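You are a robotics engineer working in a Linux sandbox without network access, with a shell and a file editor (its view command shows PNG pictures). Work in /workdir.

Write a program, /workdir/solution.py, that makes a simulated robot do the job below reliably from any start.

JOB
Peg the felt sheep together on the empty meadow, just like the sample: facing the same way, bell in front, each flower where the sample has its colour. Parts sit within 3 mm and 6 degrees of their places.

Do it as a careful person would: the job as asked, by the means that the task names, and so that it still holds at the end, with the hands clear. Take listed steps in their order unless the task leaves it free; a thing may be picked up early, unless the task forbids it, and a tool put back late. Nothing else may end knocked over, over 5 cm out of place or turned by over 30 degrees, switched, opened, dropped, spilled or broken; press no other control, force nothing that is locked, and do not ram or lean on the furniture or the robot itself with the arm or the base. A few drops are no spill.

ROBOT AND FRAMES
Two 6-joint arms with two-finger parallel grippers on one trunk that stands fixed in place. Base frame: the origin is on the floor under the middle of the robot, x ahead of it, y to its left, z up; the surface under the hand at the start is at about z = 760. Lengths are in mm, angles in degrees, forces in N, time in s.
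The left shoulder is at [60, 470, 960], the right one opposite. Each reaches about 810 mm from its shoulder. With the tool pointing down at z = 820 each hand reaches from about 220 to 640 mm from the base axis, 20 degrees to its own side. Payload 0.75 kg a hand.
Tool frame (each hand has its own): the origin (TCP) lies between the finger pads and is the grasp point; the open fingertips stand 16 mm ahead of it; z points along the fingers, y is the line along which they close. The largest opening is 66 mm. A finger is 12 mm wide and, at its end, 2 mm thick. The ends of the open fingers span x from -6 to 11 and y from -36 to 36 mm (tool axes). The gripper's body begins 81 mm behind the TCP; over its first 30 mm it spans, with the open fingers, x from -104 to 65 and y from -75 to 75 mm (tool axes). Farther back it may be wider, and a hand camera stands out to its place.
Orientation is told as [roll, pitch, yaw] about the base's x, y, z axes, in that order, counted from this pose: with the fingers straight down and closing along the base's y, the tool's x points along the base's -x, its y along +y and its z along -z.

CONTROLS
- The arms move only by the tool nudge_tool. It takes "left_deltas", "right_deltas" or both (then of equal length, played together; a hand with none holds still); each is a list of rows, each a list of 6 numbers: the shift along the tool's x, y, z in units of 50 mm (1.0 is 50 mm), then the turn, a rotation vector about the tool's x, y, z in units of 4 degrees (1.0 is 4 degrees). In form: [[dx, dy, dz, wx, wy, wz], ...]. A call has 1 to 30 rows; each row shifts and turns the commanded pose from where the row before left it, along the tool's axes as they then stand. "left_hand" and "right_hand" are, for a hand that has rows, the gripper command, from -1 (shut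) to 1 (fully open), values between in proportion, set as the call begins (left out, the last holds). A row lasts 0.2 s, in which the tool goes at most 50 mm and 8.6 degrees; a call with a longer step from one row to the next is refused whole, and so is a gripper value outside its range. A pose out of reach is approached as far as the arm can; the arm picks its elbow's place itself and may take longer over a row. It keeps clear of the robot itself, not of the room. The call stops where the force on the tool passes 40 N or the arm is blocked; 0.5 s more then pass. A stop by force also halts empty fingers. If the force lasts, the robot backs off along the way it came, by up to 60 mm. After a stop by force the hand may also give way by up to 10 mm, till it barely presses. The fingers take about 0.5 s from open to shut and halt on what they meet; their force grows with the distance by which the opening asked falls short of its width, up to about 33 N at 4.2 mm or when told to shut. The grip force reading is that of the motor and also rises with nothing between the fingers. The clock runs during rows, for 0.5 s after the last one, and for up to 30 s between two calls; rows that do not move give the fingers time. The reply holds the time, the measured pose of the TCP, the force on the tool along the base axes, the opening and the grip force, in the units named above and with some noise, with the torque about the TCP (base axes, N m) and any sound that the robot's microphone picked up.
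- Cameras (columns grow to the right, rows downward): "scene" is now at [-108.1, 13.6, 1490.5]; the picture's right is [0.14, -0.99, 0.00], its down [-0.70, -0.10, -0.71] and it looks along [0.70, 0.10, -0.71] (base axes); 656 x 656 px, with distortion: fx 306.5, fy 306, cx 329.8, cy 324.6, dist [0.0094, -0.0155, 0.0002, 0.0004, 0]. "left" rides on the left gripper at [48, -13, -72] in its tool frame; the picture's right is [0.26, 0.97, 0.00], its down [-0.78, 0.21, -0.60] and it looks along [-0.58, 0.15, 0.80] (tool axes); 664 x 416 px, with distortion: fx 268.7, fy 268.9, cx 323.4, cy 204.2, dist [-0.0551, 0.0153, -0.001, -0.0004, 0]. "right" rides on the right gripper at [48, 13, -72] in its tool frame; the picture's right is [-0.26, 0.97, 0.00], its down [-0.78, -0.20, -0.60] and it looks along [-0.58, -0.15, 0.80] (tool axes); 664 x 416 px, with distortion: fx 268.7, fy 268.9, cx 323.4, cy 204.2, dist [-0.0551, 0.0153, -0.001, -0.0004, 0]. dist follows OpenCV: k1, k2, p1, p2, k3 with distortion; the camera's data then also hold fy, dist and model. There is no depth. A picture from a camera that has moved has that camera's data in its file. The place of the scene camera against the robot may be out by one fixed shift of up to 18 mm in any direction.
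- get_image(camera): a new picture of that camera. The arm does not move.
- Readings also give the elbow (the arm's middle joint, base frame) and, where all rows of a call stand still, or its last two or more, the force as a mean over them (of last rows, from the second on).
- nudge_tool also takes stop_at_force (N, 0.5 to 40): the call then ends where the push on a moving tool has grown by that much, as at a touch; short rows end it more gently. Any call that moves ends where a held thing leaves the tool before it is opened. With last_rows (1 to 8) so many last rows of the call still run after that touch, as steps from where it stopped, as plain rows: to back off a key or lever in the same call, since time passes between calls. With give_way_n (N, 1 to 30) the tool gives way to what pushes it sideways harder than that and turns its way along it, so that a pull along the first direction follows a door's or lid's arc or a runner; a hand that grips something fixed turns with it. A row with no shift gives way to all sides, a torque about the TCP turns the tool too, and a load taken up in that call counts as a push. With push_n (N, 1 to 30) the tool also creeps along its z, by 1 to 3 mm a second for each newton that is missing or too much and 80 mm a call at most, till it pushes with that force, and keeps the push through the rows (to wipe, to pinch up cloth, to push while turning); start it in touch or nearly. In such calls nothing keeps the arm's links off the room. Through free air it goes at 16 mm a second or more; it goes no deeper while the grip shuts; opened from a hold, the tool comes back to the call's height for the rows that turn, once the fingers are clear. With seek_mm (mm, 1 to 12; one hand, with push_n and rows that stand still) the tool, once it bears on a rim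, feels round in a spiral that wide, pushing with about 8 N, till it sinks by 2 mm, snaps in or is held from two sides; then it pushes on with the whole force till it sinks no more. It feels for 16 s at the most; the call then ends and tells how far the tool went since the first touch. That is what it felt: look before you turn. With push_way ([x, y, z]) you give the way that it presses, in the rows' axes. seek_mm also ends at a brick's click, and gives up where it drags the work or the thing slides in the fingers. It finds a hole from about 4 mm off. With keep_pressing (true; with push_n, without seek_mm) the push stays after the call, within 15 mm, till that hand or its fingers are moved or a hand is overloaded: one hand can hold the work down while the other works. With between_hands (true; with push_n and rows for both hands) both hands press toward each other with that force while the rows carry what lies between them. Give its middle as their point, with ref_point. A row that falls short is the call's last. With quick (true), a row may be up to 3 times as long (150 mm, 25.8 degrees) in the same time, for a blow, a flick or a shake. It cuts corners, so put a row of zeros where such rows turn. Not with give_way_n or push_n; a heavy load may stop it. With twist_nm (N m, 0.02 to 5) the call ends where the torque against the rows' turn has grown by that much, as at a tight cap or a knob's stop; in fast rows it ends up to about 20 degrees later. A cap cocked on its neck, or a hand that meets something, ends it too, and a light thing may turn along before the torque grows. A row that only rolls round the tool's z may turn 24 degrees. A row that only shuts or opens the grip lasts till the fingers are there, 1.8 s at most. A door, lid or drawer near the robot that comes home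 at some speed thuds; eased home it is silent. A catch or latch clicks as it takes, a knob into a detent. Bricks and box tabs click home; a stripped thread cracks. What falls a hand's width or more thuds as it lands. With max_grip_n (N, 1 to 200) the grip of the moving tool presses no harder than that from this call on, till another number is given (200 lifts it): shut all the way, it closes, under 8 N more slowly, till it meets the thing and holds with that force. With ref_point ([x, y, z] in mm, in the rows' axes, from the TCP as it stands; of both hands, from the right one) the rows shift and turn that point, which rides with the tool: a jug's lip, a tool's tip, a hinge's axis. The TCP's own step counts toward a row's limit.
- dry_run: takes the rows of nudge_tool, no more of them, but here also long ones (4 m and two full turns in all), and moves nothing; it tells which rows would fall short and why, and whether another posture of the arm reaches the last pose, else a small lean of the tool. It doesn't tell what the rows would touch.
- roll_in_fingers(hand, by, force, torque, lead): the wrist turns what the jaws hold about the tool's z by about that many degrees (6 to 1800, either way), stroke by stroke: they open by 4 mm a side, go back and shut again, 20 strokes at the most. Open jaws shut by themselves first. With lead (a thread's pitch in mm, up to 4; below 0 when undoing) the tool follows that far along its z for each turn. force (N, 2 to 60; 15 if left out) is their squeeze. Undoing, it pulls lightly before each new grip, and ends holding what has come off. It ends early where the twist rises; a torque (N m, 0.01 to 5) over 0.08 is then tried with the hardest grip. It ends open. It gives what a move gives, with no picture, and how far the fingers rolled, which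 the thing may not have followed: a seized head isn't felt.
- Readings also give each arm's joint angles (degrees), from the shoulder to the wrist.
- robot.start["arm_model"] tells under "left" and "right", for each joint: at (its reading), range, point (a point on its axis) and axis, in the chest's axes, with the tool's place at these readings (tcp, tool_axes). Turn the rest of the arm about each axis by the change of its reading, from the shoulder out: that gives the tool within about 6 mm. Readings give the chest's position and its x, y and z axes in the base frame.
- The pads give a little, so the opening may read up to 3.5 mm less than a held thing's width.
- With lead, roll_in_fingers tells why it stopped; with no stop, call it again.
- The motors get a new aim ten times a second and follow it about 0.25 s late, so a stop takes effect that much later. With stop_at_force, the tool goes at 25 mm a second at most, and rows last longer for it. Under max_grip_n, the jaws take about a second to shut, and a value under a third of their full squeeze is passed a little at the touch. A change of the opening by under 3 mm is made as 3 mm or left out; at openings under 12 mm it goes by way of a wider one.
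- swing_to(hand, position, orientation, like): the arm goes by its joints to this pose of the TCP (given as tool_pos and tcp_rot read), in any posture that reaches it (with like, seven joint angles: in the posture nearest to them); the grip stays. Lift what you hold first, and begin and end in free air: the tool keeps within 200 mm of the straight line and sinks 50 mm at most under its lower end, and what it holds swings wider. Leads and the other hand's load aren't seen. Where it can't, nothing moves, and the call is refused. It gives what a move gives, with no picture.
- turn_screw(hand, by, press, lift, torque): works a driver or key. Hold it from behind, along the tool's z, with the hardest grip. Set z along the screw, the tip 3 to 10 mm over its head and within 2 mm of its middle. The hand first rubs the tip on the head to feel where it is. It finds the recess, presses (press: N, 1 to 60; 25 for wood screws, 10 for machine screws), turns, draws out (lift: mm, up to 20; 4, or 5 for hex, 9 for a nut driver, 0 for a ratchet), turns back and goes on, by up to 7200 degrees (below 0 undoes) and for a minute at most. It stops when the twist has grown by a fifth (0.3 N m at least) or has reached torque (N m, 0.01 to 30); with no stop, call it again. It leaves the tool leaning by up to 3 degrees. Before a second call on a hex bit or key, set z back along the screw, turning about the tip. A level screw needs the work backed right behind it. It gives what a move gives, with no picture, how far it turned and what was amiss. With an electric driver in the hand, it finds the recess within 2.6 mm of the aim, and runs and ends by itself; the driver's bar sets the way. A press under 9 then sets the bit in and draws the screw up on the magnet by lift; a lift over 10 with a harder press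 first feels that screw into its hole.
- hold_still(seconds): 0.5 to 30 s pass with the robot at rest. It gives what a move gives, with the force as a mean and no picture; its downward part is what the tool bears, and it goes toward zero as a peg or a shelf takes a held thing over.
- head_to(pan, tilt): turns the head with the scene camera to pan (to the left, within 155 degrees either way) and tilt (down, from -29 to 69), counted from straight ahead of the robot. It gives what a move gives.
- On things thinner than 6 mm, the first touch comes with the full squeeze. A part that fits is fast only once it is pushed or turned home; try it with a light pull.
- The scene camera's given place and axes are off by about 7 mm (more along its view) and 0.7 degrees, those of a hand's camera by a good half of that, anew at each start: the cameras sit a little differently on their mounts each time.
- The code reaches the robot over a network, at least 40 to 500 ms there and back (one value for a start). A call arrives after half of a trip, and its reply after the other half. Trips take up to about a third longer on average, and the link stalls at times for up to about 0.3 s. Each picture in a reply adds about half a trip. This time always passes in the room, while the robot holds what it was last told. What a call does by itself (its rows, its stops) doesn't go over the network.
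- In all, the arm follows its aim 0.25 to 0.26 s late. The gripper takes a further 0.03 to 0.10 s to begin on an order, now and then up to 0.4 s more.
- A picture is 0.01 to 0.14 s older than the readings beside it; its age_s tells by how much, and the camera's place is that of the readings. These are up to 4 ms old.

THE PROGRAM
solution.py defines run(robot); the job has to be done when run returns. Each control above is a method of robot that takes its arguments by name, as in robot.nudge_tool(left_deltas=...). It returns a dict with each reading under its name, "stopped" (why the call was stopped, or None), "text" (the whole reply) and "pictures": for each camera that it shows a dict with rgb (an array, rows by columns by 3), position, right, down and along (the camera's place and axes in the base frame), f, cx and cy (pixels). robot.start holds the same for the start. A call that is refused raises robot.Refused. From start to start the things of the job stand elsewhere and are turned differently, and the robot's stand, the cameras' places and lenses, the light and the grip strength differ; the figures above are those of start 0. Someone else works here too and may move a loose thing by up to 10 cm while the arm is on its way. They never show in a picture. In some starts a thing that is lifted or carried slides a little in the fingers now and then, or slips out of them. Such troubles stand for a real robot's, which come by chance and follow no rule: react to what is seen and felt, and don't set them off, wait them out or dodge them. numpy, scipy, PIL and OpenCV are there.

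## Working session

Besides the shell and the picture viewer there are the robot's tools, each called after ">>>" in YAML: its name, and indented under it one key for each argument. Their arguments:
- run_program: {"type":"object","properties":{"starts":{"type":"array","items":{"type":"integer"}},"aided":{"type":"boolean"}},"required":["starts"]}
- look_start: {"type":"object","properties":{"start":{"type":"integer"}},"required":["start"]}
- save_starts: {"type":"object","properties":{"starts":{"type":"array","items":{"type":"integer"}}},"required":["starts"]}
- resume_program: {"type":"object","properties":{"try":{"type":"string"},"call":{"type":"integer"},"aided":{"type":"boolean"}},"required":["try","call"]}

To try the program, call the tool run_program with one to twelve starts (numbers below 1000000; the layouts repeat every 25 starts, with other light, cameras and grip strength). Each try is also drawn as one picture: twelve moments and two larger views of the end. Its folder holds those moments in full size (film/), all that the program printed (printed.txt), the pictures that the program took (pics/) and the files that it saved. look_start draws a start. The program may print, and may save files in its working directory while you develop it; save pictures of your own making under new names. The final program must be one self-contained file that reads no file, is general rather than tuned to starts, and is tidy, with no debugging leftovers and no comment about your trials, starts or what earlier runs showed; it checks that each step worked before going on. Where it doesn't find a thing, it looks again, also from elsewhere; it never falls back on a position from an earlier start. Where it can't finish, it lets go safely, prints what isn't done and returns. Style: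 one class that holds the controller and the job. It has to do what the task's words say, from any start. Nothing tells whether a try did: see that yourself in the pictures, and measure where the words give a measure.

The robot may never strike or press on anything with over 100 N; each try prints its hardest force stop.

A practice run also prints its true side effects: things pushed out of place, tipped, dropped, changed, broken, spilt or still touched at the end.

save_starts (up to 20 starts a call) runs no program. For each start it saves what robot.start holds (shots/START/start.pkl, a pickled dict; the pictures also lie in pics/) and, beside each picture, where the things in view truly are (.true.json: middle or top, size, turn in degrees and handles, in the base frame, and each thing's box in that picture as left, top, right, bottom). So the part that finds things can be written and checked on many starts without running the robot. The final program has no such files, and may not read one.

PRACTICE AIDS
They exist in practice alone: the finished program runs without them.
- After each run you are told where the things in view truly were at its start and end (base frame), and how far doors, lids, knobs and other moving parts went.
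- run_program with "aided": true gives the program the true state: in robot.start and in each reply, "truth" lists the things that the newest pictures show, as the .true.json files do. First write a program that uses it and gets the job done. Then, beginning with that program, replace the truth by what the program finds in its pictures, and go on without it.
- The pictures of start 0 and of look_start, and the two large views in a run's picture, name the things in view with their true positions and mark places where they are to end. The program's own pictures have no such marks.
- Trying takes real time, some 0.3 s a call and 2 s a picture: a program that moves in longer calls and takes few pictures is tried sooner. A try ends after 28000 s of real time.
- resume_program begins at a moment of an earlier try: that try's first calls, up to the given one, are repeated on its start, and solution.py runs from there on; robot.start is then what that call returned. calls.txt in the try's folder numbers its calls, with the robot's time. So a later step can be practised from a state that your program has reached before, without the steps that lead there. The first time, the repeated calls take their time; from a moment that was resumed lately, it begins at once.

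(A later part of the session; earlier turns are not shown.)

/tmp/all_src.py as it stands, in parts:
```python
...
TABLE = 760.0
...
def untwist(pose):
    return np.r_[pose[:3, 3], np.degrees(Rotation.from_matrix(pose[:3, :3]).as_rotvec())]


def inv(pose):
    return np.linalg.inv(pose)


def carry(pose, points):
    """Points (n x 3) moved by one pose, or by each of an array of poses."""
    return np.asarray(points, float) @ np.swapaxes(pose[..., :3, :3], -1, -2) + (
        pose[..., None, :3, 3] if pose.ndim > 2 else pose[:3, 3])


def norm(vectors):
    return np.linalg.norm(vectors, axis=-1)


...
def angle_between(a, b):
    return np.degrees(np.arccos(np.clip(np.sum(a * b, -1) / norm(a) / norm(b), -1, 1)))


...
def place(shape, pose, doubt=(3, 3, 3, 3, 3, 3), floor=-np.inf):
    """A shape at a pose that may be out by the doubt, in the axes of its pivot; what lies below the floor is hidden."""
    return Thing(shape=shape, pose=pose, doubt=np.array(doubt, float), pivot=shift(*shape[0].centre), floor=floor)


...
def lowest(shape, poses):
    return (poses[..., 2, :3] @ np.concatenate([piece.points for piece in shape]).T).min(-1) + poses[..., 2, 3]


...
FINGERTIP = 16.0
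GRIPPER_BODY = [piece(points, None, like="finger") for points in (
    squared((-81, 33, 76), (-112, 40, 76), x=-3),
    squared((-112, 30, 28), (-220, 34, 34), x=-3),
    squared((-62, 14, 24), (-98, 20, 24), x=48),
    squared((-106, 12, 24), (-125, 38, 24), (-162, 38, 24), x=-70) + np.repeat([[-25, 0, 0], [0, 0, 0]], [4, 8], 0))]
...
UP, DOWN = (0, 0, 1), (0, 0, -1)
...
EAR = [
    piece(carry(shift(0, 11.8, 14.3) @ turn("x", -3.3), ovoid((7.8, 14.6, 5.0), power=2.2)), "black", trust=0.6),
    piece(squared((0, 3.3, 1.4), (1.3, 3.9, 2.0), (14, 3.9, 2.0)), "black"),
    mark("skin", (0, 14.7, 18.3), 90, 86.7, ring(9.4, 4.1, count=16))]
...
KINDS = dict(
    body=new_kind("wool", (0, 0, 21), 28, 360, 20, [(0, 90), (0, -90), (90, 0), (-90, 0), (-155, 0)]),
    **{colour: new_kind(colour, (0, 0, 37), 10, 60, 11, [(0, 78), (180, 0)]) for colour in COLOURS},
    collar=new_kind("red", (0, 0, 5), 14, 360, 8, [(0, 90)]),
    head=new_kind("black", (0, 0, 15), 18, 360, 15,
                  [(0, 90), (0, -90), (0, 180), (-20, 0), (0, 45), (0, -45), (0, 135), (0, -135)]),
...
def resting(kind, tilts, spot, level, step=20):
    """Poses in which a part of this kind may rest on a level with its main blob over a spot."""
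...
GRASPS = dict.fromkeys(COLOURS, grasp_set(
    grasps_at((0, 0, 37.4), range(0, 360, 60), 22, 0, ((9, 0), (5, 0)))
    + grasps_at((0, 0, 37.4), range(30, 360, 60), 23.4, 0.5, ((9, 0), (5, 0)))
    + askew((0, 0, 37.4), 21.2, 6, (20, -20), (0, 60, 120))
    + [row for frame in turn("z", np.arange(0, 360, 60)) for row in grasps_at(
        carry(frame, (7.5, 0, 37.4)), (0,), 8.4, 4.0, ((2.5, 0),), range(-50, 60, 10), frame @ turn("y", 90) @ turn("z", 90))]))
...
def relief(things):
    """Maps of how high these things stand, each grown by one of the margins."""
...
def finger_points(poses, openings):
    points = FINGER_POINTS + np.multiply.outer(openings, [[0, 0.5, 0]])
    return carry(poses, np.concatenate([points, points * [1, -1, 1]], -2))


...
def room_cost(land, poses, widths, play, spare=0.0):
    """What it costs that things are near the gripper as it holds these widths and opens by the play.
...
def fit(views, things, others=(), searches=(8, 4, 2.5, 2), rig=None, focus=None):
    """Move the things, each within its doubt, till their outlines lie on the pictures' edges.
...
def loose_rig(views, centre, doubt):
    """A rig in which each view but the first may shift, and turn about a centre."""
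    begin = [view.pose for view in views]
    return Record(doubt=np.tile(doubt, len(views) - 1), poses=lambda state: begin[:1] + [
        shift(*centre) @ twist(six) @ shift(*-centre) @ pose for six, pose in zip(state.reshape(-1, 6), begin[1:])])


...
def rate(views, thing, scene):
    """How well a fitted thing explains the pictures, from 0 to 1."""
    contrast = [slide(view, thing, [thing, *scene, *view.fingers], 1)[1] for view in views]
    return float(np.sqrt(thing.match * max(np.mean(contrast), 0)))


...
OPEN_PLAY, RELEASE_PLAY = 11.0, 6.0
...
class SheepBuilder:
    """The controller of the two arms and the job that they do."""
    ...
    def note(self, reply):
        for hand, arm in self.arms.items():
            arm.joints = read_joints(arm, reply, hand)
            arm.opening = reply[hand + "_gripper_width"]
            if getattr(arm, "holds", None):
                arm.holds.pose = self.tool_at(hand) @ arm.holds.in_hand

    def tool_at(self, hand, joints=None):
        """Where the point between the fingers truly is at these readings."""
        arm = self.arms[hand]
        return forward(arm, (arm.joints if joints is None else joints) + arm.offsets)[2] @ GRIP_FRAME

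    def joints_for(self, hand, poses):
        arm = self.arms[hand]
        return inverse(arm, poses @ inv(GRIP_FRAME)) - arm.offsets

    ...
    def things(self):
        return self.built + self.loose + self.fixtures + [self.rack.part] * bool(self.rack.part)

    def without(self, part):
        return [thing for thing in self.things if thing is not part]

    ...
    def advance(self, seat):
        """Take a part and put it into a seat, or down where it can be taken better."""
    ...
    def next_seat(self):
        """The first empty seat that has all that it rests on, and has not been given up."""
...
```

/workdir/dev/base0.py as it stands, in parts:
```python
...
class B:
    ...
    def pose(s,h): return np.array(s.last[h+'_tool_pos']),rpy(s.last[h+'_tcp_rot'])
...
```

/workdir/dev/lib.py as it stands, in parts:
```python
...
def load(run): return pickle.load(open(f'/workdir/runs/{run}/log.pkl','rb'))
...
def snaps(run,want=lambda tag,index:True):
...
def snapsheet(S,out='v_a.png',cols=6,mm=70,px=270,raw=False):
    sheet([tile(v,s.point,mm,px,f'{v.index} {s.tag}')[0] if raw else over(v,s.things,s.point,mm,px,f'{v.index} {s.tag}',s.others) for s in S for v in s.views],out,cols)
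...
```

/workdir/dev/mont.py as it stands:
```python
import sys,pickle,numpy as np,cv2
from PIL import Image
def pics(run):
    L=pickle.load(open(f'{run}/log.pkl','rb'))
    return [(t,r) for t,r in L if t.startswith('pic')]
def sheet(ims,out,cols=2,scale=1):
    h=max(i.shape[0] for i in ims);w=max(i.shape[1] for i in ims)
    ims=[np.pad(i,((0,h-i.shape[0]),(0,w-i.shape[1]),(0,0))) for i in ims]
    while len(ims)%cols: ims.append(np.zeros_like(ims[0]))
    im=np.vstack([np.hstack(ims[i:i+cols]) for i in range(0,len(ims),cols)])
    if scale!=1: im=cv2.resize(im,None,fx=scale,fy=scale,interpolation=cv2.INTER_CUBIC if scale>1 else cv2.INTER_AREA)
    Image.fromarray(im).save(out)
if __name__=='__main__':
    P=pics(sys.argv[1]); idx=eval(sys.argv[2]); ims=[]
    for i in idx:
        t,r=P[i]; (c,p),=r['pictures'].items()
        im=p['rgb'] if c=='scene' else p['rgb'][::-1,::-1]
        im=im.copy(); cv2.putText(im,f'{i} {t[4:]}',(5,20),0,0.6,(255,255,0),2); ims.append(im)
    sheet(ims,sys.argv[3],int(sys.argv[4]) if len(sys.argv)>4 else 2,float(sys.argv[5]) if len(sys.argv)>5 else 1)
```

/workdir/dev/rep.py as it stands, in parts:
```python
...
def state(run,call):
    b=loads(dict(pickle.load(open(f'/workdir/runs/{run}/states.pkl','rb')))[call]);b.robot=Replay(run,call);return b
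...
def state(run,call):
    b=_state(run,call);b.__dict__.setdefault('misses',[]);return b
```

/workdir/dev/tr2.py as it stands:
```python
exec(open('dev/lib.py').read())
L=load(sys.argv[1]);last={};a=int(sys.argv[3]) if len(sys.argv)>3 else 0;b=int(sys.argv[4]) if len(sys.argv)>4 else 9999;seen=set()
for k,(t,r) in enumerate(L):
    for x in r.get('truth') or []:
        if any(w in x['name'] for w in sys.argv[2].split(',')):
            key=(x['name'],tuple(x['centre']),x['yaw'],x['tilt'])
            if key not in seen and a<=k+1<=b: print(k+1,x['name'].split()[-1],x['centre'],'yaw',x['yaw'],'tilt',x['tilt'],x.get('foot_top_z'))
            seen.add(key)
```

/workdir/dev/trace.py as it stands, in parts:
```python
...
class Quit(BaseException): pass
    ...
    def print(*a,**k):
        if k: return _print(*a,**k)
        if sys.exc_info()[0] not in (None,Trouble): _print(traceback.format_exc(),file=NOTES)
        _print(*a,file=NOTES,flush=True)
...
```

```bash
cd /workdir && cat > dev/w3.py <<'EOF'
exec(open('/workdir/dev/rep.py').read())
run,call='027_start34',676
b=state(run,call);G=GRASPS['ear']
p=[p for p in b.loose if p.kind=='ear'][0]
print(b.arms['left'].offsets,b.arms['left'].crank,b.arms['left'].range.T,b.arms['left'].upper,b.arms['left'].fore,b.arms['left'].tool)
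P=p.pose@G.pose;q=b.joints_for('left',P);ok=np.isfinite(q).all(1);low=lowest(GRIPPER_BODY,P)-TABLE
for k in np.flatnonzero(ok&(low>-6)): print(G.width[k],G.cost[k].round(1),'lean',angle_between(P[k,:3,2],np.array(DOWN)).round(),'low',low[k].round(1),q[k].round(1),room_cost(relief(b.without(p)),P[k],G.width[k],OPEN_PLAY,3))
EOF
python3 dev/w3.py; python3 dev/tr2.py 027_start34 ear 0 60 | head; sed -n 251,299p runs/027_start34/notes.txt | cut -c1-220; python3 dev/tr2.py 027_start45 ear 0 720 | grep -v " 9[0-9][0-9].0\]" | tail -40
```

```text
[-0.61 -0.46  0.44  2.02 -0.49  0.72] 11.235746547930603 [[-175. -104.    2. -175. -105. -175.]
 [ 175.   70.  178.  175.  126.  175.]] 305.84860633980344 299.9406107882026 199.75019399239648
29.0 1.5 lean 47.0 low 14.4 [16.4 82.  13.6 28.9 46.8 -4.7] (array(inf), np.float64(6.871023624125678))
29.0 2.1 lean 47.0 low 17.1 [ 16.6  76.7  25.1  32.3  41.5 170.7] (array(inf), np.float64(6.871023624125678))
29.0 2.4 lean 47.0 low 18.6 [ 16.5  76.9  24.5  32.1  42.  171. ] (array(inf), np.float64(5.356887291763451))
29.0 2.1 lean 47.0 low 14.8 [16.4 78.9 20.  30.6 44.1 -7.1] (array(inf), np.float64(6.396115095003347))
29.0 2.7 lean 47.0 low 17.6 [ 16.6  75.4  27.6  33.1  40.6 169.6] (array(inf), np.float64(6.396115095003347))
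29.0 1.5 lean 51.0 low 7.1 [ 17.   72.6  34.8  38.5  31.9 -16.1] (array(inf), np.float64(6.8729411311373045))
29.0 2.1 lean 51.0 low 7.6 [ 17.2  71.3  38.3  40.7  30.2 161.4] (array(inf), np.float64(6.8729411311373045))
29.0 1.8 lean 51.0 low 8.7 [ 16.9  72.6  34.6  38.2  32.2 -15.9] (array(inf), np.float64(5.32317553905707))
29.0 2.4 lean 51.0 low 9.1 [ 17.1  71.3  38.1  40.5  30.4 161.6] (array(inf), np.float64(5.32317553905707))
29.0 2.1 lean 51.0 low 7.5 [ 16.9  71.8  36.4  39.3  31.3 -17.1] (array(inf), np.float64(6.53180544901536))
29.0 2.7 lean 51.0 low 7.9 [ 17.2  70.6  39.7  41.5  29.7 160.4] (array(inf), np.float64(6.53180544901536))
29.0 1.5 lean 55.0 low -0.2 [ 17.6  69.5  43.8  50.1  22.8 -28. ] (array(inf), np.float64(6.8345560139320245))
29.0 2.1 lean 55.0 low -4.6 [ 17.8  68.8  46.   53.1  21.7 148.9] (array(inf), np.float64(6.8345560139320245))
29.0 1.8 lean 55.0 low 1.4 [ 17.5  69.3  43.7  49.9  23.  -27.8] (array(inf), np.float64(5.260955814063687))
29.0 2.4 lean 55.0 low -3.0 [ 17.7  68.6  46.   52.9  21.9 149.1] (array(inf), np.float64(5.260955814063687))
29.0 2.1 lean 55.0 low 0.0 [ 17.6  68.9  44.9  51.3  22.5 -29.3] (array(inf), np.float64(6.629789427334709))
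29.0 2.7 lean 55.0 low -4.4 [ 17.8  68.2  47.1  54.4  21.4 147.6] (array(inf), np.float64(6.629789427334709))
29.0 1.8 lean 59.0 low -5.9 [ 18.2  67.6  49.9  70.1  16.2 -47.8] (array(inf), np.float64(5.17070164645977))
31.3 2.0 lean 44.0 low 16.2 [23.7 73.8 29.1 -7.6 34.2  1.1] (array(1.28), np.float64(1.5381059526617036))
31.3 2.3 lean 44.0 low 17.2 [  23.7   72.    33.6   -8.    31.5 -178.5] (array(1.28), np.float64(1.5381059526617036))
31.3 2.0 lean 49.0 low 7.9 [23.7 69.6 40.4 -9.5 22.2  3.1] (array(1.23), np.float64(1.4725771548353577))
31.3 2.2 lean 49.0 low 3.5 [  23.6   68.8   43.   -10.1   20.4 -176.3] (array(1.23), np.float64(1.4725771548353577))
31.3 2.0 lean 54.0 low -0.4 [ 23.6  67.6  47.4 -13.8  12.2   7.4] (array(1.15), np.float64(1.3859401227784018))
31.3 2.0 lean 44.0 low 16.6 [ 24.9  74.4  28.  -14.7  35.4  15. ] (array(0.43), np.float64(0.521053619965096))
31.3 2.3 lean 44.0 low 17.2 [  24.9   72.6   32.6  -15.7   32.7 -163.8] (array(0.43), np.float64(0.521053619965096))
31.3 2.0 lean 49.0 low 8.4 [ 25.   70.1  39.5 -22.   23.8  22.4] (array(0.38), np.float64(0.4537193342994442))
31.3 2.2 lean 49.0 low 3.5 [  25.1   69.3   42.1  -23.6   22.1 -155.8] (array(0.38), np.float64(0.4537193342994442))
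31.3 2.0 lean 54.0 low 0.0 [ 25.2  68.1  46.6 -37.1  15.   37.6] (array(0.3), np.float64(0.365274160271747))
31.3 2.0 lean 44.0 low 16.9 [ 26.   76.3  24.2 -20.5  38.8  27.3] (array(0.21), np.float64(0.24854499674827368))
31.3 2.3 lean 44.0 low 17.4 [  26.1   74.1   29.6  -22.    35.9 -150.7] (array(0.21), np.float64(0.24854499674827368))
31.3 2.0 lean 49.0 low 8.6 [ 26.4  71.3  36.9 -30.9  27.6  38.1] (array(0.15), np.float64(0.1809987942356429))
31.3 2.2 lean 49.0 low 3.6 [  26.5   70.5   39.6  -32.9   26.1 -139.6] (array(0.15), np.float64(0.1809987942356429))
31.3 2.0 lean 54.0 low 0.2 [ 26.8  69.2  44.2 -48.   20.3  55.2] (array(0.08), np.float64(0.09234139183538448))
31.3 2.3 lean 44.0 low 17.1 [  27.2   77.2   23.1  -25.9   41.3 -140.4] (array(1.06), np.float64(1.271407099640919))
31.3 2.0 lean 49.0 low 8.0 [ 27.6  73.6  32.1 -35.7  33.2  49.4] (array(1.), np.float64(1.2052466759934304))
31.3 2.2 lean 49.0 low 3.4 [  27.8   72.6   35.   -37.7   31.7 -128.2] (array(1.), np.float64(1.2052466759934304))
31.3 2.0 lean 54.0 low -0.3 [ 28.2  71.2  39.9 -51.3  26.9  65. ] (array(0.93), np.float64(1.1179770896029821))
31.3 2.0 lean 48.0 low 7.9 [ 28.5  76.6  25.9 -37.1  38.8  55.2] (array(1.63), np.float64(1.9563724812384407))
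31.3 2.2 lean 48.0 low 3.8 [  28.7   75.3   29.5  -39.    37.1 -122.3] (array(1.83), np.float64(1.9563724812385543))
31.3 2.0 lean 53.0 low -0.4 [ 29.3  73.6  34.9 -51.1  32.5  69.4] (array(1.66), np.float64(1.8711786960315293))
31.3 2.0 lean 47.0 low 11.8 [ 28.5  80.2  17.7 -33.1  43.9  42.3] (array(0.2), np.float64(0.23978216538980635))
31.3 2.1 lean 47.0 low 9.0 [  28.7   77.2   24.8  -35.6   40.6 -134.3] (array(0.4), np.float64(0.23978216538980635))
31.3 2.0 lean 52.0 low 3.5 [ 29.1  74.2  32.6 -46.6  33.9  56.6] (array(0.33), np.float64(0.1593356389190831))
31.3 2.0 lean 52.0 low -4.8 [  29.3   73.4   35.3  -48.8   32.7 -120.7] (array(0.73), np.float64(0.1593356389190831))
31.3 2.0 lean 57.0 low -4.8 [ 29.6  72.3  39.7 -62.6  29.   72.7] (array(0.25), np.float64(0.05816960602683141))
31.3 2.3 lean 42.0 low 23.2 [  26.3   78.5   19.5  -20.1   43.6 -154.2] (array(0.1), np.float64(0.12466922680837345))
31.3 2.0 lean 47.0 low 12.2 [ 26.6  73.5  31.4 -27.7  33.   33.6] (array(0.06), np.float64(0.06603433128943836))
31.3 2.2 lean 47.0 low 9.5 [  26.7   72.2   35.   -29.5   31.1 -144.2] (array(0.06), np.float64(0.06603433128943836))
31.3 2.0 lean 52.0 low 3.9 [ 27.   70.3  40.6 -41.3  24.3  47.4] (array(0.), np.float64(-0.0))
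31.3 2.1 lean 52.0 low -4.3 [  27.1   69.8   42.9  -44.    23.1 -129.7] (array(0.), np.float64(-0.0))
31.3 2.0 lean 57.0 low -4.5 [ 27.3  68.9  46.6 -62.9  18.9  69. ] (array(0.), np.float64(-0.0))
31.3 2.0 lean 42.0 low 20.7 [ 24.3  77.7  20.3 -10.2  41.3  11.3] (array(0.), np.float64(-0.0))
31.3 2.4 lean 42.0 low 23.6 [  24.4   74.6   27.5  -11.    37.3 -167.7] (array(0.), np.float64(-0.0))
31.3 2.0 lean 47.0 low 12.4 [ 24.5  71.1  36.2 -15.3  27.4  16.6] (array(0.), np.float64(-0.0))
31.3 2.3 lean 47.0 low 9.8 [  24.6   70.1   39.3  -16.4   25.4 -162.2] (array(0.), np.float64(-0.0))
31.3 2.0 lean 52.0 low 4.1 [ 24.7  68.5  44.4 -25.   17.4  26.4] (array(0.), np.float64(-0.0))
31.3 2.2 lean 52.0 low -4.0 [  24.7   68.    46.5  -27.4   16.  -151.1] (array(0.), np.float64(-0.0))
31.3 2.0 lean 57.0 low -4.2 [ 24.8  67.3  50.1 -51.1   9.9  52.5] (array(0.), np.float64(-0.0))
31.3 2.0 lean 42.0 low 20.6 [22.4 76.7 22.4  0.5 39.7 -4. ] (array(0.02), np.float64(0.019001640391616115))
31.3 2.5 lean 42.0 low 23.5 [ 22.4  73.9  28.8   0.7  36.1 175.7] (array(0.02), np.float64(0.019001640391616115))
31.3 2.0 lean 47.0 low 12.4 [22.3 70.7 37.1  2.  26.  -5.5] (array(0.), np.float64(-0.0))
31.3 2.4 lean 47.0 low 9.7 [ 22.3  69.7  40.2   2.4  24.  174.1] (array(0.), np.float64(-0.0))
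31.3 2.0 lean 52.0 low 4.0 [22.3 68.1 45.2  5.2 15.5 -8.7] (array(0.), np.float64(-0.0))
31.3 2.4 lean 52.0 low -4.1 [ 22.3  67.6  47.3   6.   14.  170.4] (array(0.), np.float64(-0.0))
31.3 2.0 lean 57.0 low -4.3 [ 22.3  66.9  50.9  17.8   6.3 -21.4] (array(0.), np.float64(-0.0))
31.3 2.0 lean 42.0 low 20.4 [ 20.9  78.3  19.1   8.2  42.2 -15.1] (array(0.13), np.float64(0.15284024287407194))
31.3 2.5 lean 42.0 low 23.2 [ 20.9  74.9  26.8   9.3  38.  163.6] (array(0.13), np.float64(0.15284024287407194))
31.3 2.0 lean 47.0 low 12.1 [ 20.7  71.4  35.7  14.3  28.  -21.5] (array(0.08), np.float64(0.09414656278433997))
31.3 2.5 lean 47.0 low 9.4 [ 20.7  70.3  38.8  15.6  26.1 157. ] (array(0.08), np.float64(0.09414656278433997))
31.3 2.0 lean 52.0 low 3.8 [ 20.5  68.7  44.   25.5  18.3 -32.8] (array(0.01), np.float64(0.014108630744226525))
31.3 2.5 lean 52.0 low -4.4 [ 20.5  68.2  46.1  28.1  17.  144.5] (array(0.01), np.float64(0.014108630744226525))
31.3 2.0 lean 57.0 low -4.5 [ 20.4  67.5  49.7  51.9  11.3 -59.1] (array(0.), np.float64(-0.0))
1 ear [657.0, 247.0, 764.0] yaw -95.0 tilt 31 [746.0, 781.0]
1 ear [743.0, 193.0, 764.0] yaw -12.0 tilt 31 [746.0, 781.0]
[t1272 c558] SEAT ear 12 try 1
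[t1272 c558]  pick ear left lean 55/26 w 15.6 cost 3.3  [642. 248. 763.]
  spot r 0.64 m 0.87 n 69 [-0.5 -0.9  0.7 -2.1 -1.4 -5.2]
  spot r 0.60 m 0.93 n 77 [ 0.2 -0.7 -0.3  0.   0.   0.1]
   edge [1.5 0.1 2.8] dz -4.9 F [1.1, -0.3, 0.6]
   edge [ 1.5 -1.3  2.6] dz 0.0 F [0.4, 0.1, 1.4]
   edge [ 1.2 -0.9  2.5] dz 0.0 F [-2.3, 0.2, 1.1]
   edge [ 1.  -0.4  2.4] dz 0.0 F [0.4, 0.7, 0.7]
[t1296 c569]   grip 14.9 7.5 F [-1.1, 0.3, 0.1] q [20. 54. 62.  5. 38. 11.]
  hold [-0.1  0.   0.4  0.9 -0.6 -1. ] 14.9
  onward 2.5 False
[t1327 c580]   meas w 0.81 m 0.90 n 110 seat [ 0.4 -0.4  3.1  0.4  0.3 -1.1] hand [-0.   0.2  0.3 -0.4  0.5 -0.7] rel [-0.1 -0.6  3.9 -0.3 -0.5  1.9]
[t1336 c585]   meas w 0.82 m 0.83 n 168 seat [ 0.1 -0.   0.2 -0.  -0.2 -0. ] hand [-0.   0.  -0.  -0.4 -0.1  0. ] rel [ 0.1  0.   5.3  0.1 -0.2  0.5] apart 53
   edge [-0.3  0.9  2.6] dz 0.0 F [-3.6, 2.7, 0.1]
   PRESS ear [1. 5.] [ 1.  -0.5 -3.3] F [1.5, -1.6, 1.0] sag [-0.1 -1.7  0.2  0.3 -0.7 -0.1]
[t1343 c589]   meas w 0.78 m 0.76 n 101 seat [ 0.5  1.8  0.4 -0.   0.9  1.1] hand [-0.9 -0.1  1.4  2.   6.1  0.9] rel [ 1.2  2.2 -2.5 -5.5  0.1 -2.6]
   PRESS ear [1.2 9. ] [ 0.6 -0.1 -6.4] F [-1.6, 1.5, 0.5] sag [-0.1 -1.7  0.2  0.3 -0.7 -0.1]
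[t1347 c592]   meas w 0.74 m 0.74 n 101 seat [-1.5  4.5 -0.2 -4.1  0.3 -0.2] hand [-1.  -0.2  1.5  1.5 19.6  1.4] rel [  1.8   2.5  -3.  -22.6   4.6  -1.9]
   SINK [1. 5. 9.] [ 0.4 -3.3 -2.8] False
[t1364 c599]   meas w 0.64 m 0.74 n 104 seat [-0.8 -1.7  2.7  2.2 -3.3  6.2] hand [ 1.3  0.2 -1.8 -2.2 -4.1 -1.4] rel [-3.9 -1.6  1.1 -1.4 -3.7 -7.1] apart 65
TROUBLE the left arm was stopped: out of reach @ advance put_down insert sink edge follow drive
the left arm was stopped: out of reach; looking again
[t1377 c603] LETGO {'left': (14.9, True), 'right': (66.0, False)}
  hold [-0.8 -0.   0.4  0.3  1.4  0.3] 14.9
  detours 480 best 7.0 in 43s
   edge [ 0.1 -2.   5.2] dz -4.0 F [-0.1, 0.5, 2.7]
  again ear r 0.50 upset False tilt 29 [  0.3  -1.2  -0.8 -20.3   7.   -5. ] true [([359.0, -28.0, 764.0], -115.0, 31), ([743.0, 193.0, 764.0], -12.0, 31)]
[t1495 c636]  INSPECT ear 0.51 False [738. 177. 763.]
  again ear r 0.55 upset False tilt 30 [ 2.9 -0.5 -0.4  1.   0.2  1.7] true [([743.0, 193.0, 764.0], -12.0, 31)]
[t1524 c641] STOCK ############... [] missing []
[t1524 c641] SEAT ear 12 try 2
[t1524 c641]  pick ear left lean 50/24 w 15.6 cost 4.3  [344. -23. 762.]
  spot r 0.56 m 0.82 n 87 [ 0.  -0.7  4.7 -0.7  1.3 -0.8]
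  spot r 0.47 m 0.83 n 81 [-0.4 -0.1  0.2 -0.4 -0.  -0.5]
   edge [ 0.3 -0.8  1.2] dz -4.9 F [0.3, 0.7, -0.3]
[t1543 c649]   grip 14.9 7.4 F [0.6, 0.5, 0.3] q [60. 45. 79. -7. 33. 39.]
  hold [-0.4 -0.   1.1 -2.   3.3 -2.3] 14.9
  onward 2.3 False
[t1566 c658]   meas w 0.70 m 0.92 n 123 seat [ 2.4  0.9 -2.9  1.7  2.3 10. ] hand [-0.8  0.   1.   1.2 -3.2  0.5] rel [  4.    0.2  11.1   5.8  -1.  -11.3]
[t1577 c663]   meas w 0.50 m 0.86 n 163 seat [ 0.7  0.2  0.  -0.1 -0.3 -0.2] hand [ 0.1 -0.1  0.2  0.2  1.4  0.4] rel [-0.6 -0.6  7.  -1.8  0.1 -0.3] apart 53
   edge [ 0.4 -0.4 -1.1] dz 0.0 F [1.1, -1.8, 0.5]
   PRESS ear [1. 5.] [ 0.8  0.2 -3.8] F [-2.3, 2.3, 0.5] sag [-0.  -0.9 -0.1 -0.7 -0.4  0.6]
[t1585 c667]   meas w 0.77 m 0.77 n 93 seat [ 1.7  1.3  0.3  0.3 -0.6 -2.7] hand [-0.7 -0.1  1.1  0.1  4.1  1. ] rel [ 1.2  0.3 -3.4 -6.5  0.   1.9]
   PRESS ear [1.2 9. ] [ 1.2 -0.4 -9.2] F [1.1, -1.4, -0.1] sag [-0.  -0.9 -0.1 -0.7 -0.4  0.6]
[t1589 c670]   meas w 0.79 m 0.75 n 76 seat [ 0.7 -0.3 -0.4 -0.1  1.1  1.7] hand [-1.2 -0.5  1.4 -0.9  6.7  4.1] rel [-0.7  0.3 -8.1 -8.4  4.5 -1. ]
   SINK [1. 5. 9.] [ 0.7  0.4 -8.1] True
[t1598 c676]   meas w 0.81 m 0.82 n 77 seat [-1.6 -0.5  0.5 -0.  -0.7 -0.1] rel [-0.3  0.5 -1.2 -5.3  0.8  0.1]
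  DONE ear [2.3 5.4] m 0.82
[t1598 c676] SEAT ear 13 try 1
1 ear [430.0, 56.0, 764.0] yaw 108.0 tilt 31 [746.0, 781.0]
1 ear [578.0, 101.0, 764.0] yaw -168.0 tilt 31 [746.0, 781.0]
548 ear [431.0, 56.0, 764.0] yaw 108.0 tilt 31 [747.0, 781.0]
549 ear [430.0, 56.0, 777.0] yaw 108.0 tilt 31 [760.0, 794.0]
550 ear [431.0, 57.0, 792.0] yaw 108.0 tilt 32 [775.0, 809.0]
552 ear [454.0, -165.0, 786.0] yaw 39.0 tilt 31 [769.0, 803.0]
553 ear [454.0, -163.0, 769.0] yaw 39.0 tilt 31 [752.0, 786.0]
554 ear [455.0, -163.0, 764.0] yaw 39.0 tilt 30 [747.0, 781.0]
555 ear [456.0, -163.0, 764.0] yaw 37.0 tilt 31 [746.0, 781.0]
567 ear [456.0, -163.0, 765.0] yaw 36.0 tilt 33 [747.0, 782.0]
568 ear [456.0, -163.0, 781.0] yaw 36.0 tilt 33 [763.0, 798.0]
569 ear [455.0, -163.0, 798.0] yaw 36.0 tilt 33 [781.0, 816.0]
571 ear [485.0, -222.0, 789.0] yaw -156.0 tilt 30 [772.0, 806.0]
572 ear [486.0, -221.0, 789.0] yaw -156.0 tilt 30 [772.0, 806.0]
573 ear [483.0, -223.0, 765.0] yaw -156.0 tilt 29 [748.0, 782.0]
574 ear [486.0, -222.0, 764.0] yaw -156.0 tilt 30 [747.0, 781.0]
575 ear [484.0, -223.0, 764.0] yaw -158.0 tilt 50 [747.0, 782.0]
589 ear [577.0, 101.0, 764.0] yaw -168.0 tilt 32 [747.0, 781.0]
590 ear [577.0, 102.0, 774.0] yaw -167.0 tilt 32 [756.0, 791.0]
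591 ear [575.0, 102.0, 787.0] yaw -168.0 tilt 33 [769.0, 804.0]
593 ear [576.0, 102.0, 788.0] yaw -168.0 tilt 33 [770.0, 805.0]
594 ear [344.0, -115.0, 785.0] yaw -128.0 tilt 34 [767.0, 802.0]
595 ear [343.0, -115.0, 784.0] yaw -128.0 tilt 34 [766.0, 801.0]
596 ear [351.0, -116.0, 768.0] yaw -127.0 tilt 33 [750.0, 785.0]
597 ear [349.0, -117.0, 764.0] yaw -127.0 tilt 30 [747.0, 781.0]
598 ear [350.0, -116.0, 764.0] yaw -127.0 tilt 31 [746.0, 781.0]
599 ear [349.0, -116.0, 764.0] yaw -127.0 tilt 31 [746.0, 781.0]
611 ear [483.0, -225.0, 768.0] yaw -166.0 tilt 56 [749.0, 786.0]
612 ear [483.0, -223.0, 781.0] yaw -166.0 tilt 56 [763.0, 800.0]
613 ear [483.0, -224.0, 797.0] yaw -166.0 tilt 56 [778.0, 816.0]
616 ear [483.0, -223.0, 798.0] yaw -166.0 tilt 56 [779.0, 816.0]
617 ear [454.0, -149.0, 847.0] yaw 99.0 tilt 54 [828.0, 866.0]
618 ear [452.0, -160.0, 790.0] yaw 67.0 tilt 31 [773.0, 807.0]
619 ear [455.0, -161.0, 770.0] yaw 66.0 tilt 32 [753.0, 787.0]
620 ear [454.0, -162.0, 767.0] yaw 66.0 tilt 31 [750.0, 784.0]
621 ear [455.0, -161.0, 764.0] yaw 67.0 tilt 28 [748.0, 779.0]
637 ear [456.0, -157.0, 764.0] yaw 60.0 tilt 30 [747.0, 780.0]
638 ear [457.0, -158.0, 778.0] yaw 60.0 tilt 30 [761.0, 795.0]
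639 ear [456.0, -158.0, 793.0] yaw 59.0 tilt 30 [776.0, 810.0]
```

```bash
cd /workdir && sed -n 287,310p runs/027_start46/notes.txt | cut -c1-200; python3 dev/tr2.py 027_start46 ear 620 660 | cut -c1-70; cat dev/v1.py; python3 - <<'EOF'
import pickle
L=pickle.load(open('/workdir/runs/027_start46/log.pkl','rb'))
print([ (k,sum(t.startswith('pic') for t,_ in L[:k])) for k in range(620,660) if L[k][0].startswith('pic')])
print(L[650][1].get('truth',[None])[0] if 'truth' in L[650][1] else L[650][1].keys())
EOF
```

```text
[t1450 c620] SEAT ear 13 try 1
  detours 480 best 9.4 in 55s
[t1450 c620]  pick ear left lean 45/15 w 16.3 cost 14.5 rest [568. 173. 763.]
  spot r 0.55 m 0.74 n 93 [-0.   0.7  2.4 -1.4  5.6 -2.1]
  spot r 0.54 m 0.78 n 112 [-0.   0.8  0.8 -0.4  1.   0.3]
   edge [ 0.1 -0.5 -1.1] dz -5.0 F [1.0, -0.8, -0.3]
[t1498 c629]   grip 14.8 7.9 F [-1.6, 1.2, 0.1] q [ 27.  60.  47.  13.  70. -57.]
  hold [ 0.  -0.4 -0.1 -9.2  2.  -1.9] 14.8
  onward 14.8 (array([552., 128., 763., -28., -27., 128.]), False)
   edge [ 0.9 -0.6  2.8] dz -4.0 F [-2.3, -0.3, 0.5]
  again ear r 0.58 upset False tilt 33 [ 1.4  0.7  1.  19.3 12.9 -0.1] true [([539.0, 125.0, 764.0], 129.0, 31), ([606.0, -109.0, 895.0], -142.0, 8)]
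[t1530 c642] SEAT ear 13 try 2
  detours 480 best 9.4 in 114s
[t1530 c642]  pick ear left lean 15/22 w 15.6 cost 16.2 rest [554. 129. 764.]
  spot r 0.60 m 0.89 n 92 [-0.4 -2.2  1.1  0.3 -0.3 -0.4]
  spot r 0.42 m 0.72 n 116 [-0.5  0.3  0.8 -0.1 -0.1  0. ]
   edge [-0.4  0.7 -0.7] dz -5.0 F [-0.2, 1.2, 0.1]
[t1577 c650]   grip 10.9 8.6 F [-0.1, -1.1, 0.5] q [ 44.  60.  49. -25.  69. -99.]
TROUBLE the fingers missed the ear part @ _run_code <module> advance pick take
the fingers missed the ear part; looking again
[t1585 c654] LETGO {'left': (65.9, False), 'right': (65.7, False)}
[t1641 c673]  INSPECT ear 0.63 True [554. 118. 780.]
  again ear r 0.64 upset True tilt 179 [ 0.8  0.1 -0.1 -0.1  0.3 -0.6] true [([542.0, 120.0, 770.0], -62.0, 180), ([606.0, -109.0, 895.0], -142.0, 8)]
[t1669 c678] STOCK #############.. [] missing []
629 ear [564.0, 167.0, 765.0] yaw -173.0 tilt 33 [749.0, 782.0]
630 ear [565.0, 167.0, 777.0] yaw -173.0 tilt 32 [760.0, 793.0]
631 ear [565.0, 166.0, 789.0] yaw -173.0 tilt 32 [773.0, 806.0]
632 ear [565.0, 166.0, 790.0] yaw -173.0 tilt 32 [773.0, 806.0]
635 ear [537.0, 126.0, 787.0] yaw 131.0 tilt 31 [770.0, 804.0]
636 ear [537.0, 126.0, 767.0] yaw 131.0 tilt 31 [750.0, 784.0]
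637 ear [538.0, 125.0, 764.0] yaw 131.0 tilt 31 [747.0, 781.0]
638 ear [539.0, 124.0, 764.0] yaw 131.0 tilt 29 [747.0, 780.0]
639 ear [539.0, 125.0, 764.0] yaw 129.0 tilt 31 [746.0, 781.0]
650 ear [537.0, 129.0, 770.0] yaw -58.0 tilt 117 [758.0, 782.0]
651 ear [541.0, 122.0, 771.0] yaw -58.0 tilt 166 [758.0, 783.0]
652 ear [542.0, 120.0, 770.0] yaw -62.0 tilt 180 [760.0, 780.0]
exec(open('dev/lib.py').read())
S=snaps(sys.argv[1],lambda t,i:eval(sys.argv[2]))
a=int(sys.argv[3]) if len(sys.argv)>3 else 0;b=int(sys.argv[4]) if len(sys.argv)>4 else 999
print(len(S),[(s.tag,s.views[0].index) for s in S[a:b]])
snapsheet(S[a:b],'v_a.png',cols=6,mm=int(sys.argv[5]) if len(sys.argv)>5 else 80,px=250,raw=len(sys.argv)>6)
[(622, 228), (625, 229), (631, 230), (641, 231), (643, 232), (646, 233), (655, 234), (657, 235), (659, 236)]
{'name': 'green meadow base', 'centre': [571.0, -90.0, 770.0], 'size': [150.0, 114.0, 20.0], 'yaw': -145.0, 'tilt': 0, 'foot_top_z': [760.0, 780.0]}
```

```bash
cd /workdir && cat > dev/v2.py <<'EOF'
exec(open('dev/lib.py').read())
S=[]
for a in sys.argv[2:]:
    run,lo,hi=a.split(':')
    S+=snaps(run,lambda t,i:int(lo)<=i<=int(hi))
print([(s.tag,s.views[0].index) for s in S])
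snapsheet(S,'v_a.png',cols=4,mm=int(sys.argv[1]),px=340)
EOF
python3 - <<'EOF'
import pickle
for r,a,z in ((37,586,620),(43,583,625),(45,559,625)):
    L=pickle.load(open(f'/workdir/runs/027_start{r}/log.pkl','rb'))
    print(r,[ (k,sum(t.startswith('pic') for t,_ in L[:k])) for k in range(a,z) if L[k][0].startswith('pic')])
EOF
python3 dev/v2.py 70 027_start46:228:233
```

```text
37 [(587, 208), (590, 209), (596, 210), (604, 211), (606, 212), (609, 213)]
43 [(585, 215), (589, 216), (591, 217), (593, 218), (596, 219), (600, 220), (602, 221), (604, 222), (607, 223), (611, 224), (613, 225), (616, 226)]
45 [(560, 212), (563, 213), (569, 214), (578, 215), (581, 216), (584, 217), (591, 218), (601, 219), (604, 220), (607, 221), (613, 222), (624, 223)]
[('spot ear', 228), ('spot ear', 229), ('hold ear', 230), ('again ear', 231), ('spot ear', 232), ('spot ear', 233)]
```

View /workdir/v_a.png

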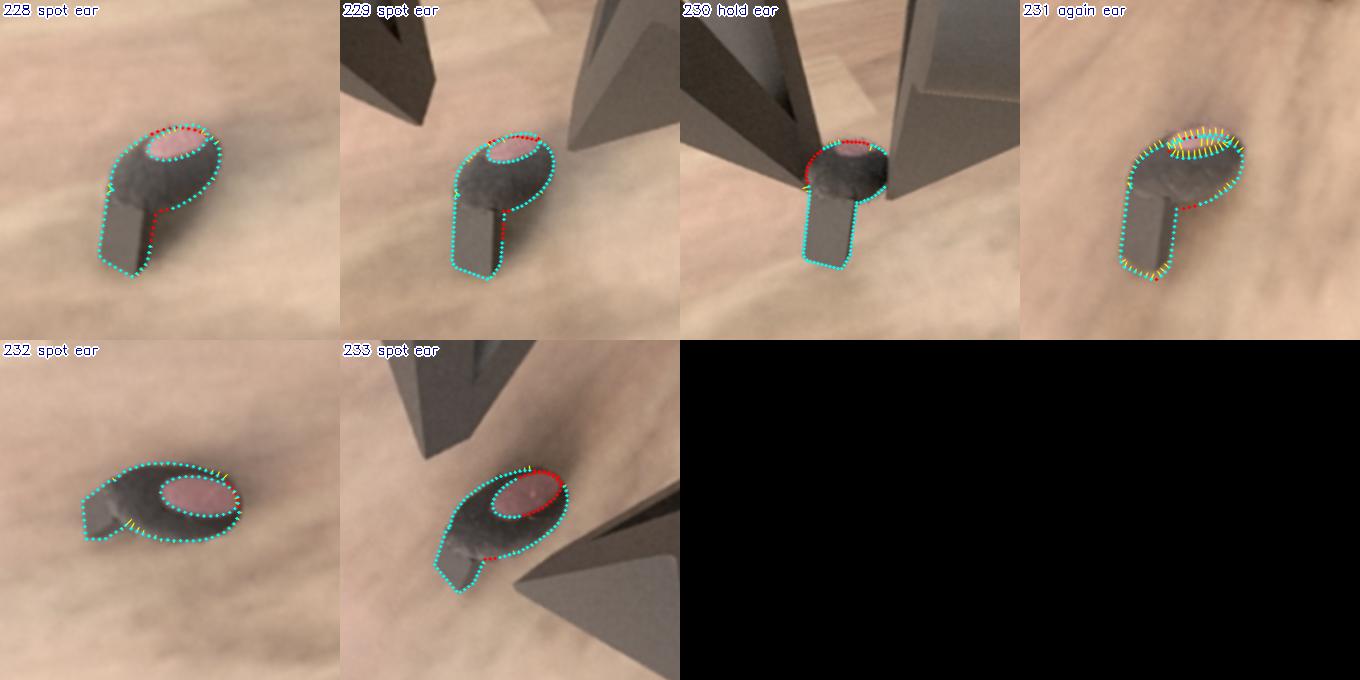

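```bash
cd /workdir && cat > dev/w4.py <<'EOF'
exec(open('dev/lib.py').read())
def pitch(P): return np.degrees(np.arcsin(-P[2,0])).round(1)
def roll(P): return np.degrees(np.arcsin(P[2,1])).round(1)
for run in sys.argv[1:]:
    S=snaps(run,lambda t,i:t=='spot ear')
    for s1,s2 in zip(S,S[1:]):
        if s2.views[0].index!=s1.views[0].index+1: continue
        p=s2.things[0]
        if p.floor>0 or p.pose[2,2]<.5: continue
        out=f'{run[-2:]} {s2.views[0].index} prior {pitch(p.pose)} {roll(p.pose)} |'
        mid=carry(p.pose,KINDS['ear'].middle)
        for sign in (1,-1):
            P=resting('ear',[(12.6*sign,-28.4)],mid,TABLE,2);P=max(P,key=lambda q:q[:2,1]@p.pose[:2,1]);P[2,3]+=mid[2]-carry(P,KINDS['ear'].middle)[2]
            for d in (2,10):
                V=[Record(**vars(s2.views[0])),Record(**vars(s1.views[0]))]
                t=place(EAR,P,(2,2,2.5,2,d,5));fit(V,[t],s2.others,(6,4,2.5,2),loose_rig(V,mid,(0.7,0.7,0.7,.15,.15,.15)))
                out+=f' {pitch(t.pose):5.1f} m{t.match:.2f} r{rate(V,t,s2.others):.2f} |'
        print(out)
EOF
python3 dev/w4.py 027_start46 027_start37 027_start43 027_start45 027_start44 027_start48
```

```text
46 203 prior -11.7 -28.8 |   7.6 m0.47 r0.33 | -11.5 m0.87 r0.62 | -11.5 m0.87 r0.62 | -11.6 m0.87 r0.62 |
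46 229 prior -8.2 -29.1 |   0.9 m0.54 r0.38 | -10.5 m0.77 r0.56 | -11.2 m0.76 r0.56 | -10.9 m0.75 r0.55 |
46 233 prior -12.0 -30.8 |   9.3 m0.46 r0.29 | -10.5 m0.79 r0.50 | -11.1 m0.79 r0.51 | -11.3 m0.79 r0.51 |
37 205 prior -12.3 -29.6 |   7.4 m0.42 r0.25 | -10.5 m0.74 r0.47 | -10.9 m0.74 r0.47 | -11.0 m0.74 r0.47 |
37 209 prior -12.0 -29.2 |   9.4 m0.41 r0.27 | -11.1 m0.67 r0.48 | -11.8 m0.79 r0.56 | -12.1 m0.78 r0.55 |
37 213 prior -10.8 -29.3 |   7.4 m0.49 r0.34 | -11.0 m0.87 r0.65 | -11.1 m0.87 r0.65 | -11.1 m0.87 r0.65 |
37 225 prior -12.9 -28.6 |  10.0 m0.49 r0.30 | -12.4 m0.79 r0.59 | -12.3 m0.79 r0.59 | -12.8 m0.79 r0.59 |
43 226 prior -12.8 -28.8 |   9.7 m0.33 r0.22 | -11.0 m0.86 r0.55 | -11.2 m0.87 r0.56 | -11.3 m0.87 r0.56 |
45 209 prior -10.3 -28.9 |   3.0 m0.64 r0.46 | -10.1 m0.94 r0.67 | -10.5 m0.95 r0.67 | -10.3 m0.94 r0.67 |
45 213 prior -9.9 -28.3 |  -0.6 m0.70 r0.53 |  -9.9 m0.85 r0.65 | -10.4 m0.86 r0.66 | -10.1 m0.86 r0.66 |
45 217 prior -11.1 -28.6 |  11.2 m0.51 r0.30 |   0.6 m0.59 r0.35 | -11.8 m0.83 r0.53 | -12.1 m0.83 r0.53 |
45 221 prior 41.7 -24.9 |  14.0 m0.43 r0.25 |  39.0 m0.80 r0.49 |  -7.7 m0.32 r0.18 |  13.7 m0.44 r0.25 |
45 225 prior -3.4 -28.7 |   4.4 m1.00 r0.79 |  -0.5 m1.00 r0.80 |  -4.7 m1.00 r0.79 |  -0.9 m1.00 r0.80 |
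44 210 prior -12.7 -26.5 |  -0.5 m0.90 r0.68 | -11.5 m0.99 r0.76 | -11.7 m1.00 r0.76 | -11.9 m1.00 r0.76 |
44 214 prior -11.6 -29.1 |   7.7 m0.44 r0.27 |  -7.7 m0.58 r0.40 | -11.3 m0.77 r0.51 | -11.4 m0.77 r0.51 |
44 260 prior -10.5 -28.6 |   5.0 m0.60 r0.45 | -10.9 m0.96 r0.74 | -11.1 m0.96 r0.74 | -11.2 m0.96 r0.74 |
44 274 prior -12.8 -28.9 |  10.1 m0.45 r0.34 | -13.3 m0.71 r0.57 | -12.9 m0.71 r0.57 | -13.9 m0.70 r0.56 |
44 278 prior -12.6 -28.6 |   0.9 m0.88 r0.66 | -11.7 m0.99 r0.76 | -11.6 m1.00 r0.76 | -11.9 m0.99 r0.76 |
48 259 prior -13.0 -29.7 |   9.7 m0.38 r0.28 | -12.7 m0.64 r0.49 | -12.5 m0.65 r0.49 | -13.4 m0.65 r0.49 |
48 263 prior -11.7 -29.4 |  11.8 m0.35 r0.23 | -10.8 m0.86 r0.57 | -10.9 m0.87 r0.58 | -11.1 m0.88 r0.58 |
48 275 prior -11.0 -29.9 |   7.0 m0.44 r0.37 | -10.7 m0.72 r0.59 | -11.1 m0.72 r0.59 | -11.2 m0.72 r0.59 |
48 309 prior -11.0 -30.0 |   3.9 m0.53 r0.39 | -11.8 m0.79 r0.62 | -12.1 m0.79 r0.61 | -12.2 m0.79 r0.61 |
48 313 prior -4.5 -29.0 |   6.1 m0.84 r0.60 |  -1.7 m0.85 r0.63 |  -6.8 m0.85 r0.62 |  -2.3 m0.85 r0.63 |
```

```bash
cd /workdir && cat > dev/w5.py <<'EOF'
exec(open('dev/rep.py').read())
for run,c0 in (('027_start46',642),('027_start37',605),('027_start43',612),('027_start48',779)):
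    b=state(run,c0);L=load(run)
    oldtake=SheepBuilder.take
    def take(b,way):
        h=way.hand;T=b.tool_at(h);p=way.part
        print(run,b.robot.k,'grasp in part',untwist(way.pose).round(1),'point',way.point,'\n tool err in tool axes',untwist(inv(p.pose@way.pose)@T).round(1),'closing slope',np.degrees(np.arcsin(T[2,1])).round(1))
        f=finger_points(T,way.width+OPEN_PLAY);n=len(f)//2
        print(' finger lows',(f[:n,2].min()-TABLE).round(1),(f[n:,2].min()-TABLE).round(1),'ear low',(lowest(EAR,p.pose)-TABLE).round(1),untwist(p.pose).round(1))
        print(' tips in ear frame',carry(inv(p.pose)@T,[(x,y,FINGERTIP) for y in (-8,8) for x in (-5,5)]).round(1).tolist())
        k=b.robot.k
        b.note(L[k][1]);print(' moved in grip',untwist(inv(T)@b.tool_at(h)).round(1))
        for j in range(k-4,k+1):
            tr=[t for t in L[j][1].get('truth',[]) if 'ear' in t['name'] and norm(np.array(t['centre'])-p.pose[:3,3])<40]
            print('  ',j,[(t['centre'],t['yaw'],t['tilt']) for t in tr])
        raise EOFError
    SheepBuilder.take=take
    seat=b.next_seat()
    try: b.advance(seat)
    except EOFError as e: print(e)
    SheepBuilder.take=oldtake
EOF
time python3 dev/w5.py
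```

```text
027_start46 649 grasp in part [   2.2    9.5   24.1  123.1 -125.1  -22.8] point [ 0.  11.  14.4] 
 tool err in tool axes [-1.  -0.8  2.5 -0.1 -0.1  0.4] closing slope -0.8
 finger lows 1.7 2.2 ear low 2.0 [553.  127.3 765.7  -4.2 -40.6 121.2]
 tips in ear frame [[7.0, 18.2, 5.1], [6.6, 8.3, 3.7], [-8.6, 18.3, 8.7], [-9.0, 8.4, 7.2]]
 moved in grip [-0.1  0.4 -0.2 -0.1 -0.1 -0.1]
   645 [([539.0, 125.0, 764.0], 129.0, 31)]
   646 [([539.0, 125.0, 764.0], 129.0, 31)]
   647 [([539.0, 125.0, 764.0], 129.0, 31)]
   648 [([539.0, 125.0, 764.0], 129.0, 31)]
   649 [([537.0, 129.0, 770.0], -58.0, 117)]

027_start37 612 grasp in part [   1.9    6.2   23.  -112.4  118.8   42. ] point [ 0.  11.  14.4] 
 tool err in tool axes [ 0.6  0.   1.8 -0.5  0.4  0. ] closing slope 0.5
 finger lows 4.5 4.3 ear low 2.6 [ 428.8 -180.3  765.1  -25.   -18.6   28.5]
 tips in ear frame [[6.5, 18.6, 7.9], [5.5, 9.7, 3.3], [-9.0, 18.5, 11.5], [-10.1, 9.7, 6.9]]
 moved in grip [-0.4 -0.4 -0.2  0.2 -0.2  0. ]
   608 [([421.0, -168.0, 764.0], 32.0, 31)]
   609 [([421.0, -168.0, 764.0], 32.0, 31)]
   610 [([421.0, -168.0, 764.0], 32.0, 31)]
   611 [([421.0, -168.0, 764.0], 32.0, 31)]
   612 [([426.0, -169.0, 769.0], 90.0, 89)]

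027_start43 619 grasp in part [  1.4   3.5  20.9 -96.7 106.8  57. ] point [ 0.  11.  14.4] 
 tool err in tool axes [ 1.  -0.3  1.5 -0.2 -0.   0.3] closing slope -0.4
 finger lows 4.2 4.4 ear low 3.6 [ 378.    47.9  766.5  -21.6   41.7 -164.2]
 tips in ear frame [[7.7, 19.3, 10.6], [6.0, 12.7, 3.3], [-7.9, 19.3, 14.2], [-9.6, 12.7, 6.9]]
 moved in grip [-0.5 -0.1  0.2 -0.1 -0.1 -0.2]
   615 [([390.0, 32.0, 764.0], -167.0, 31)]
   616 [([390.0, 32.0, 764.0], -167.0, 31)]
   617 [([390.0, 32.0, 764.0], -167.0, 31)]
   618 [([390.0, 32.0, 764.0], -167.0, 31)]
   619 [([385.0, 31.0, 766.0], -152.0, 72)]

027_start48 791 grasp in part [   7.3    6.5   18.4 -141.1  -20.6   58.6] point [ 0.  12.   7.8] 
 tool err in tool axes [-0.6  0.1 -0.4 -0.1 -0.2  0.4] closing slope 2.1
 finger lows 4.9 3.2 ear low 2.4 [636.7  88.2 765.7   4.1 -43.4 144.1]
 tips in ear frame [[-8.3, 15.9, 15.9], [-1.4, 19.8, 9.8], [-7.3, 2.0, 8.1], [-0.4, 5.9, 2.0]]
 moved in grip [ 0.3 -4.8 -0.6  0.3 -0.2  0. ]
   787 [([634.0, 71.0, 764.0], 151.0, 31)]
   788 [([634.0, 71.0, 764.0], 151.0, 31)]
   789 [([634.0, 71.0, 764.0], 151.0, 31)]
   790 [([634.0, 71.0, 764.0], 151.0, 31)]
   791 [([634.0, 65.0, 770.0], 163.0, 2)]

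real	2m10.224s
user	1m56.517s
sys	0m12.311s
```

```bash
cd /workdir && sed -n 272,283p runs/027_start45/notes.txt | cut -c1-220; sed -n 327,336p runs/027_start45/notes.txt | cut -c1-200; python3 - <<'EOF'
exec(open('dev/lib.py').read())
S=snaps('027_start45',lambda t,i:t=='again ear' or (i in (216,217,218)))
print([(s.tag,s.views[0].index) for s in S])
snapsheet(S,'v_a.png',cols=4,mm=70,px=300)
EOF
```

```text
[t1283 c579] SEAT ear 12 try 3
  detours 470 best 6.7 in 29s
  detours 1040 best 6.7 in 85s
[t1283 c579]  pick ear left lean 75/47 w 15.6 cost 9.2 rest [573. 113. 763.]
  spot r 0.49 m 0.79 n 68 [-0.7  0.9  1.8 -0.   0.7  2. ]
  spot r 0.56 m 0.86 n 73 [ 0.  -0.2 -0.9 -0.1 -0.1 -0.1]
   edge [0.9 0.  2.4] dz -4.9 F [2.4, -1.1, -0.7]
[t1336 c589]   grip 15.0 7.7 F [-1.6, 1.3, -0.6] q [ 23.  63.  52.  53.  59. -76.]
  hold [ 0.  -0.1  0.9 -0.8 -1.3 -2.2] 15.0
  onward 7.5 (array([ 334., -110.,  763.,   -4.,   37., -120.]), False)
   edge [ 0.4 -0.1  3.9] dz -4.0 F [0.0, -2.1, -0.6]
  again ear r 0.53 upset True tilt 176 [ 10.   -1.7  16.6 128.  -98.6 -40.1] true [([484.0, -223.0, 764.0], -158.0, 50), ([349.0, -116.0, 764.0], -127.0, 31)]
[t1582 c686] SEAT ear 13 try 1
  detours 1040 best 4.9 in 93s
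TROUBLE no ear part is in reach @ _run_module_as_main _run_code <module> advance
no ear part is in reach; looking again
[t1582 c686] LETGO {'left': (65.7, False), 'right': (65.8, False)}
[t1674 c707]  INSPECT ear 0.51 False [ 333. -108.  762.]
  again ear r 0.72 upset False tilt 31 [ 0.9 -1.1  0.5  2.1 -0.3  5.7] true [([542.0, -103.0, 895.0], 44.0, 9), ([349.0, -116.0, 764.0], -127.0, 31)]
[t1684 c709] STOCK #############.. [] missing []
QUIT
END 1684.2 3134.866423845291
[('again ear', 211), ('again ear', 215), ('spot ear', 216), ('spot ear', 217), ('hold ear', 218), ('again ear', 219), ('again ear', 223), ('again ear', 256)]
```

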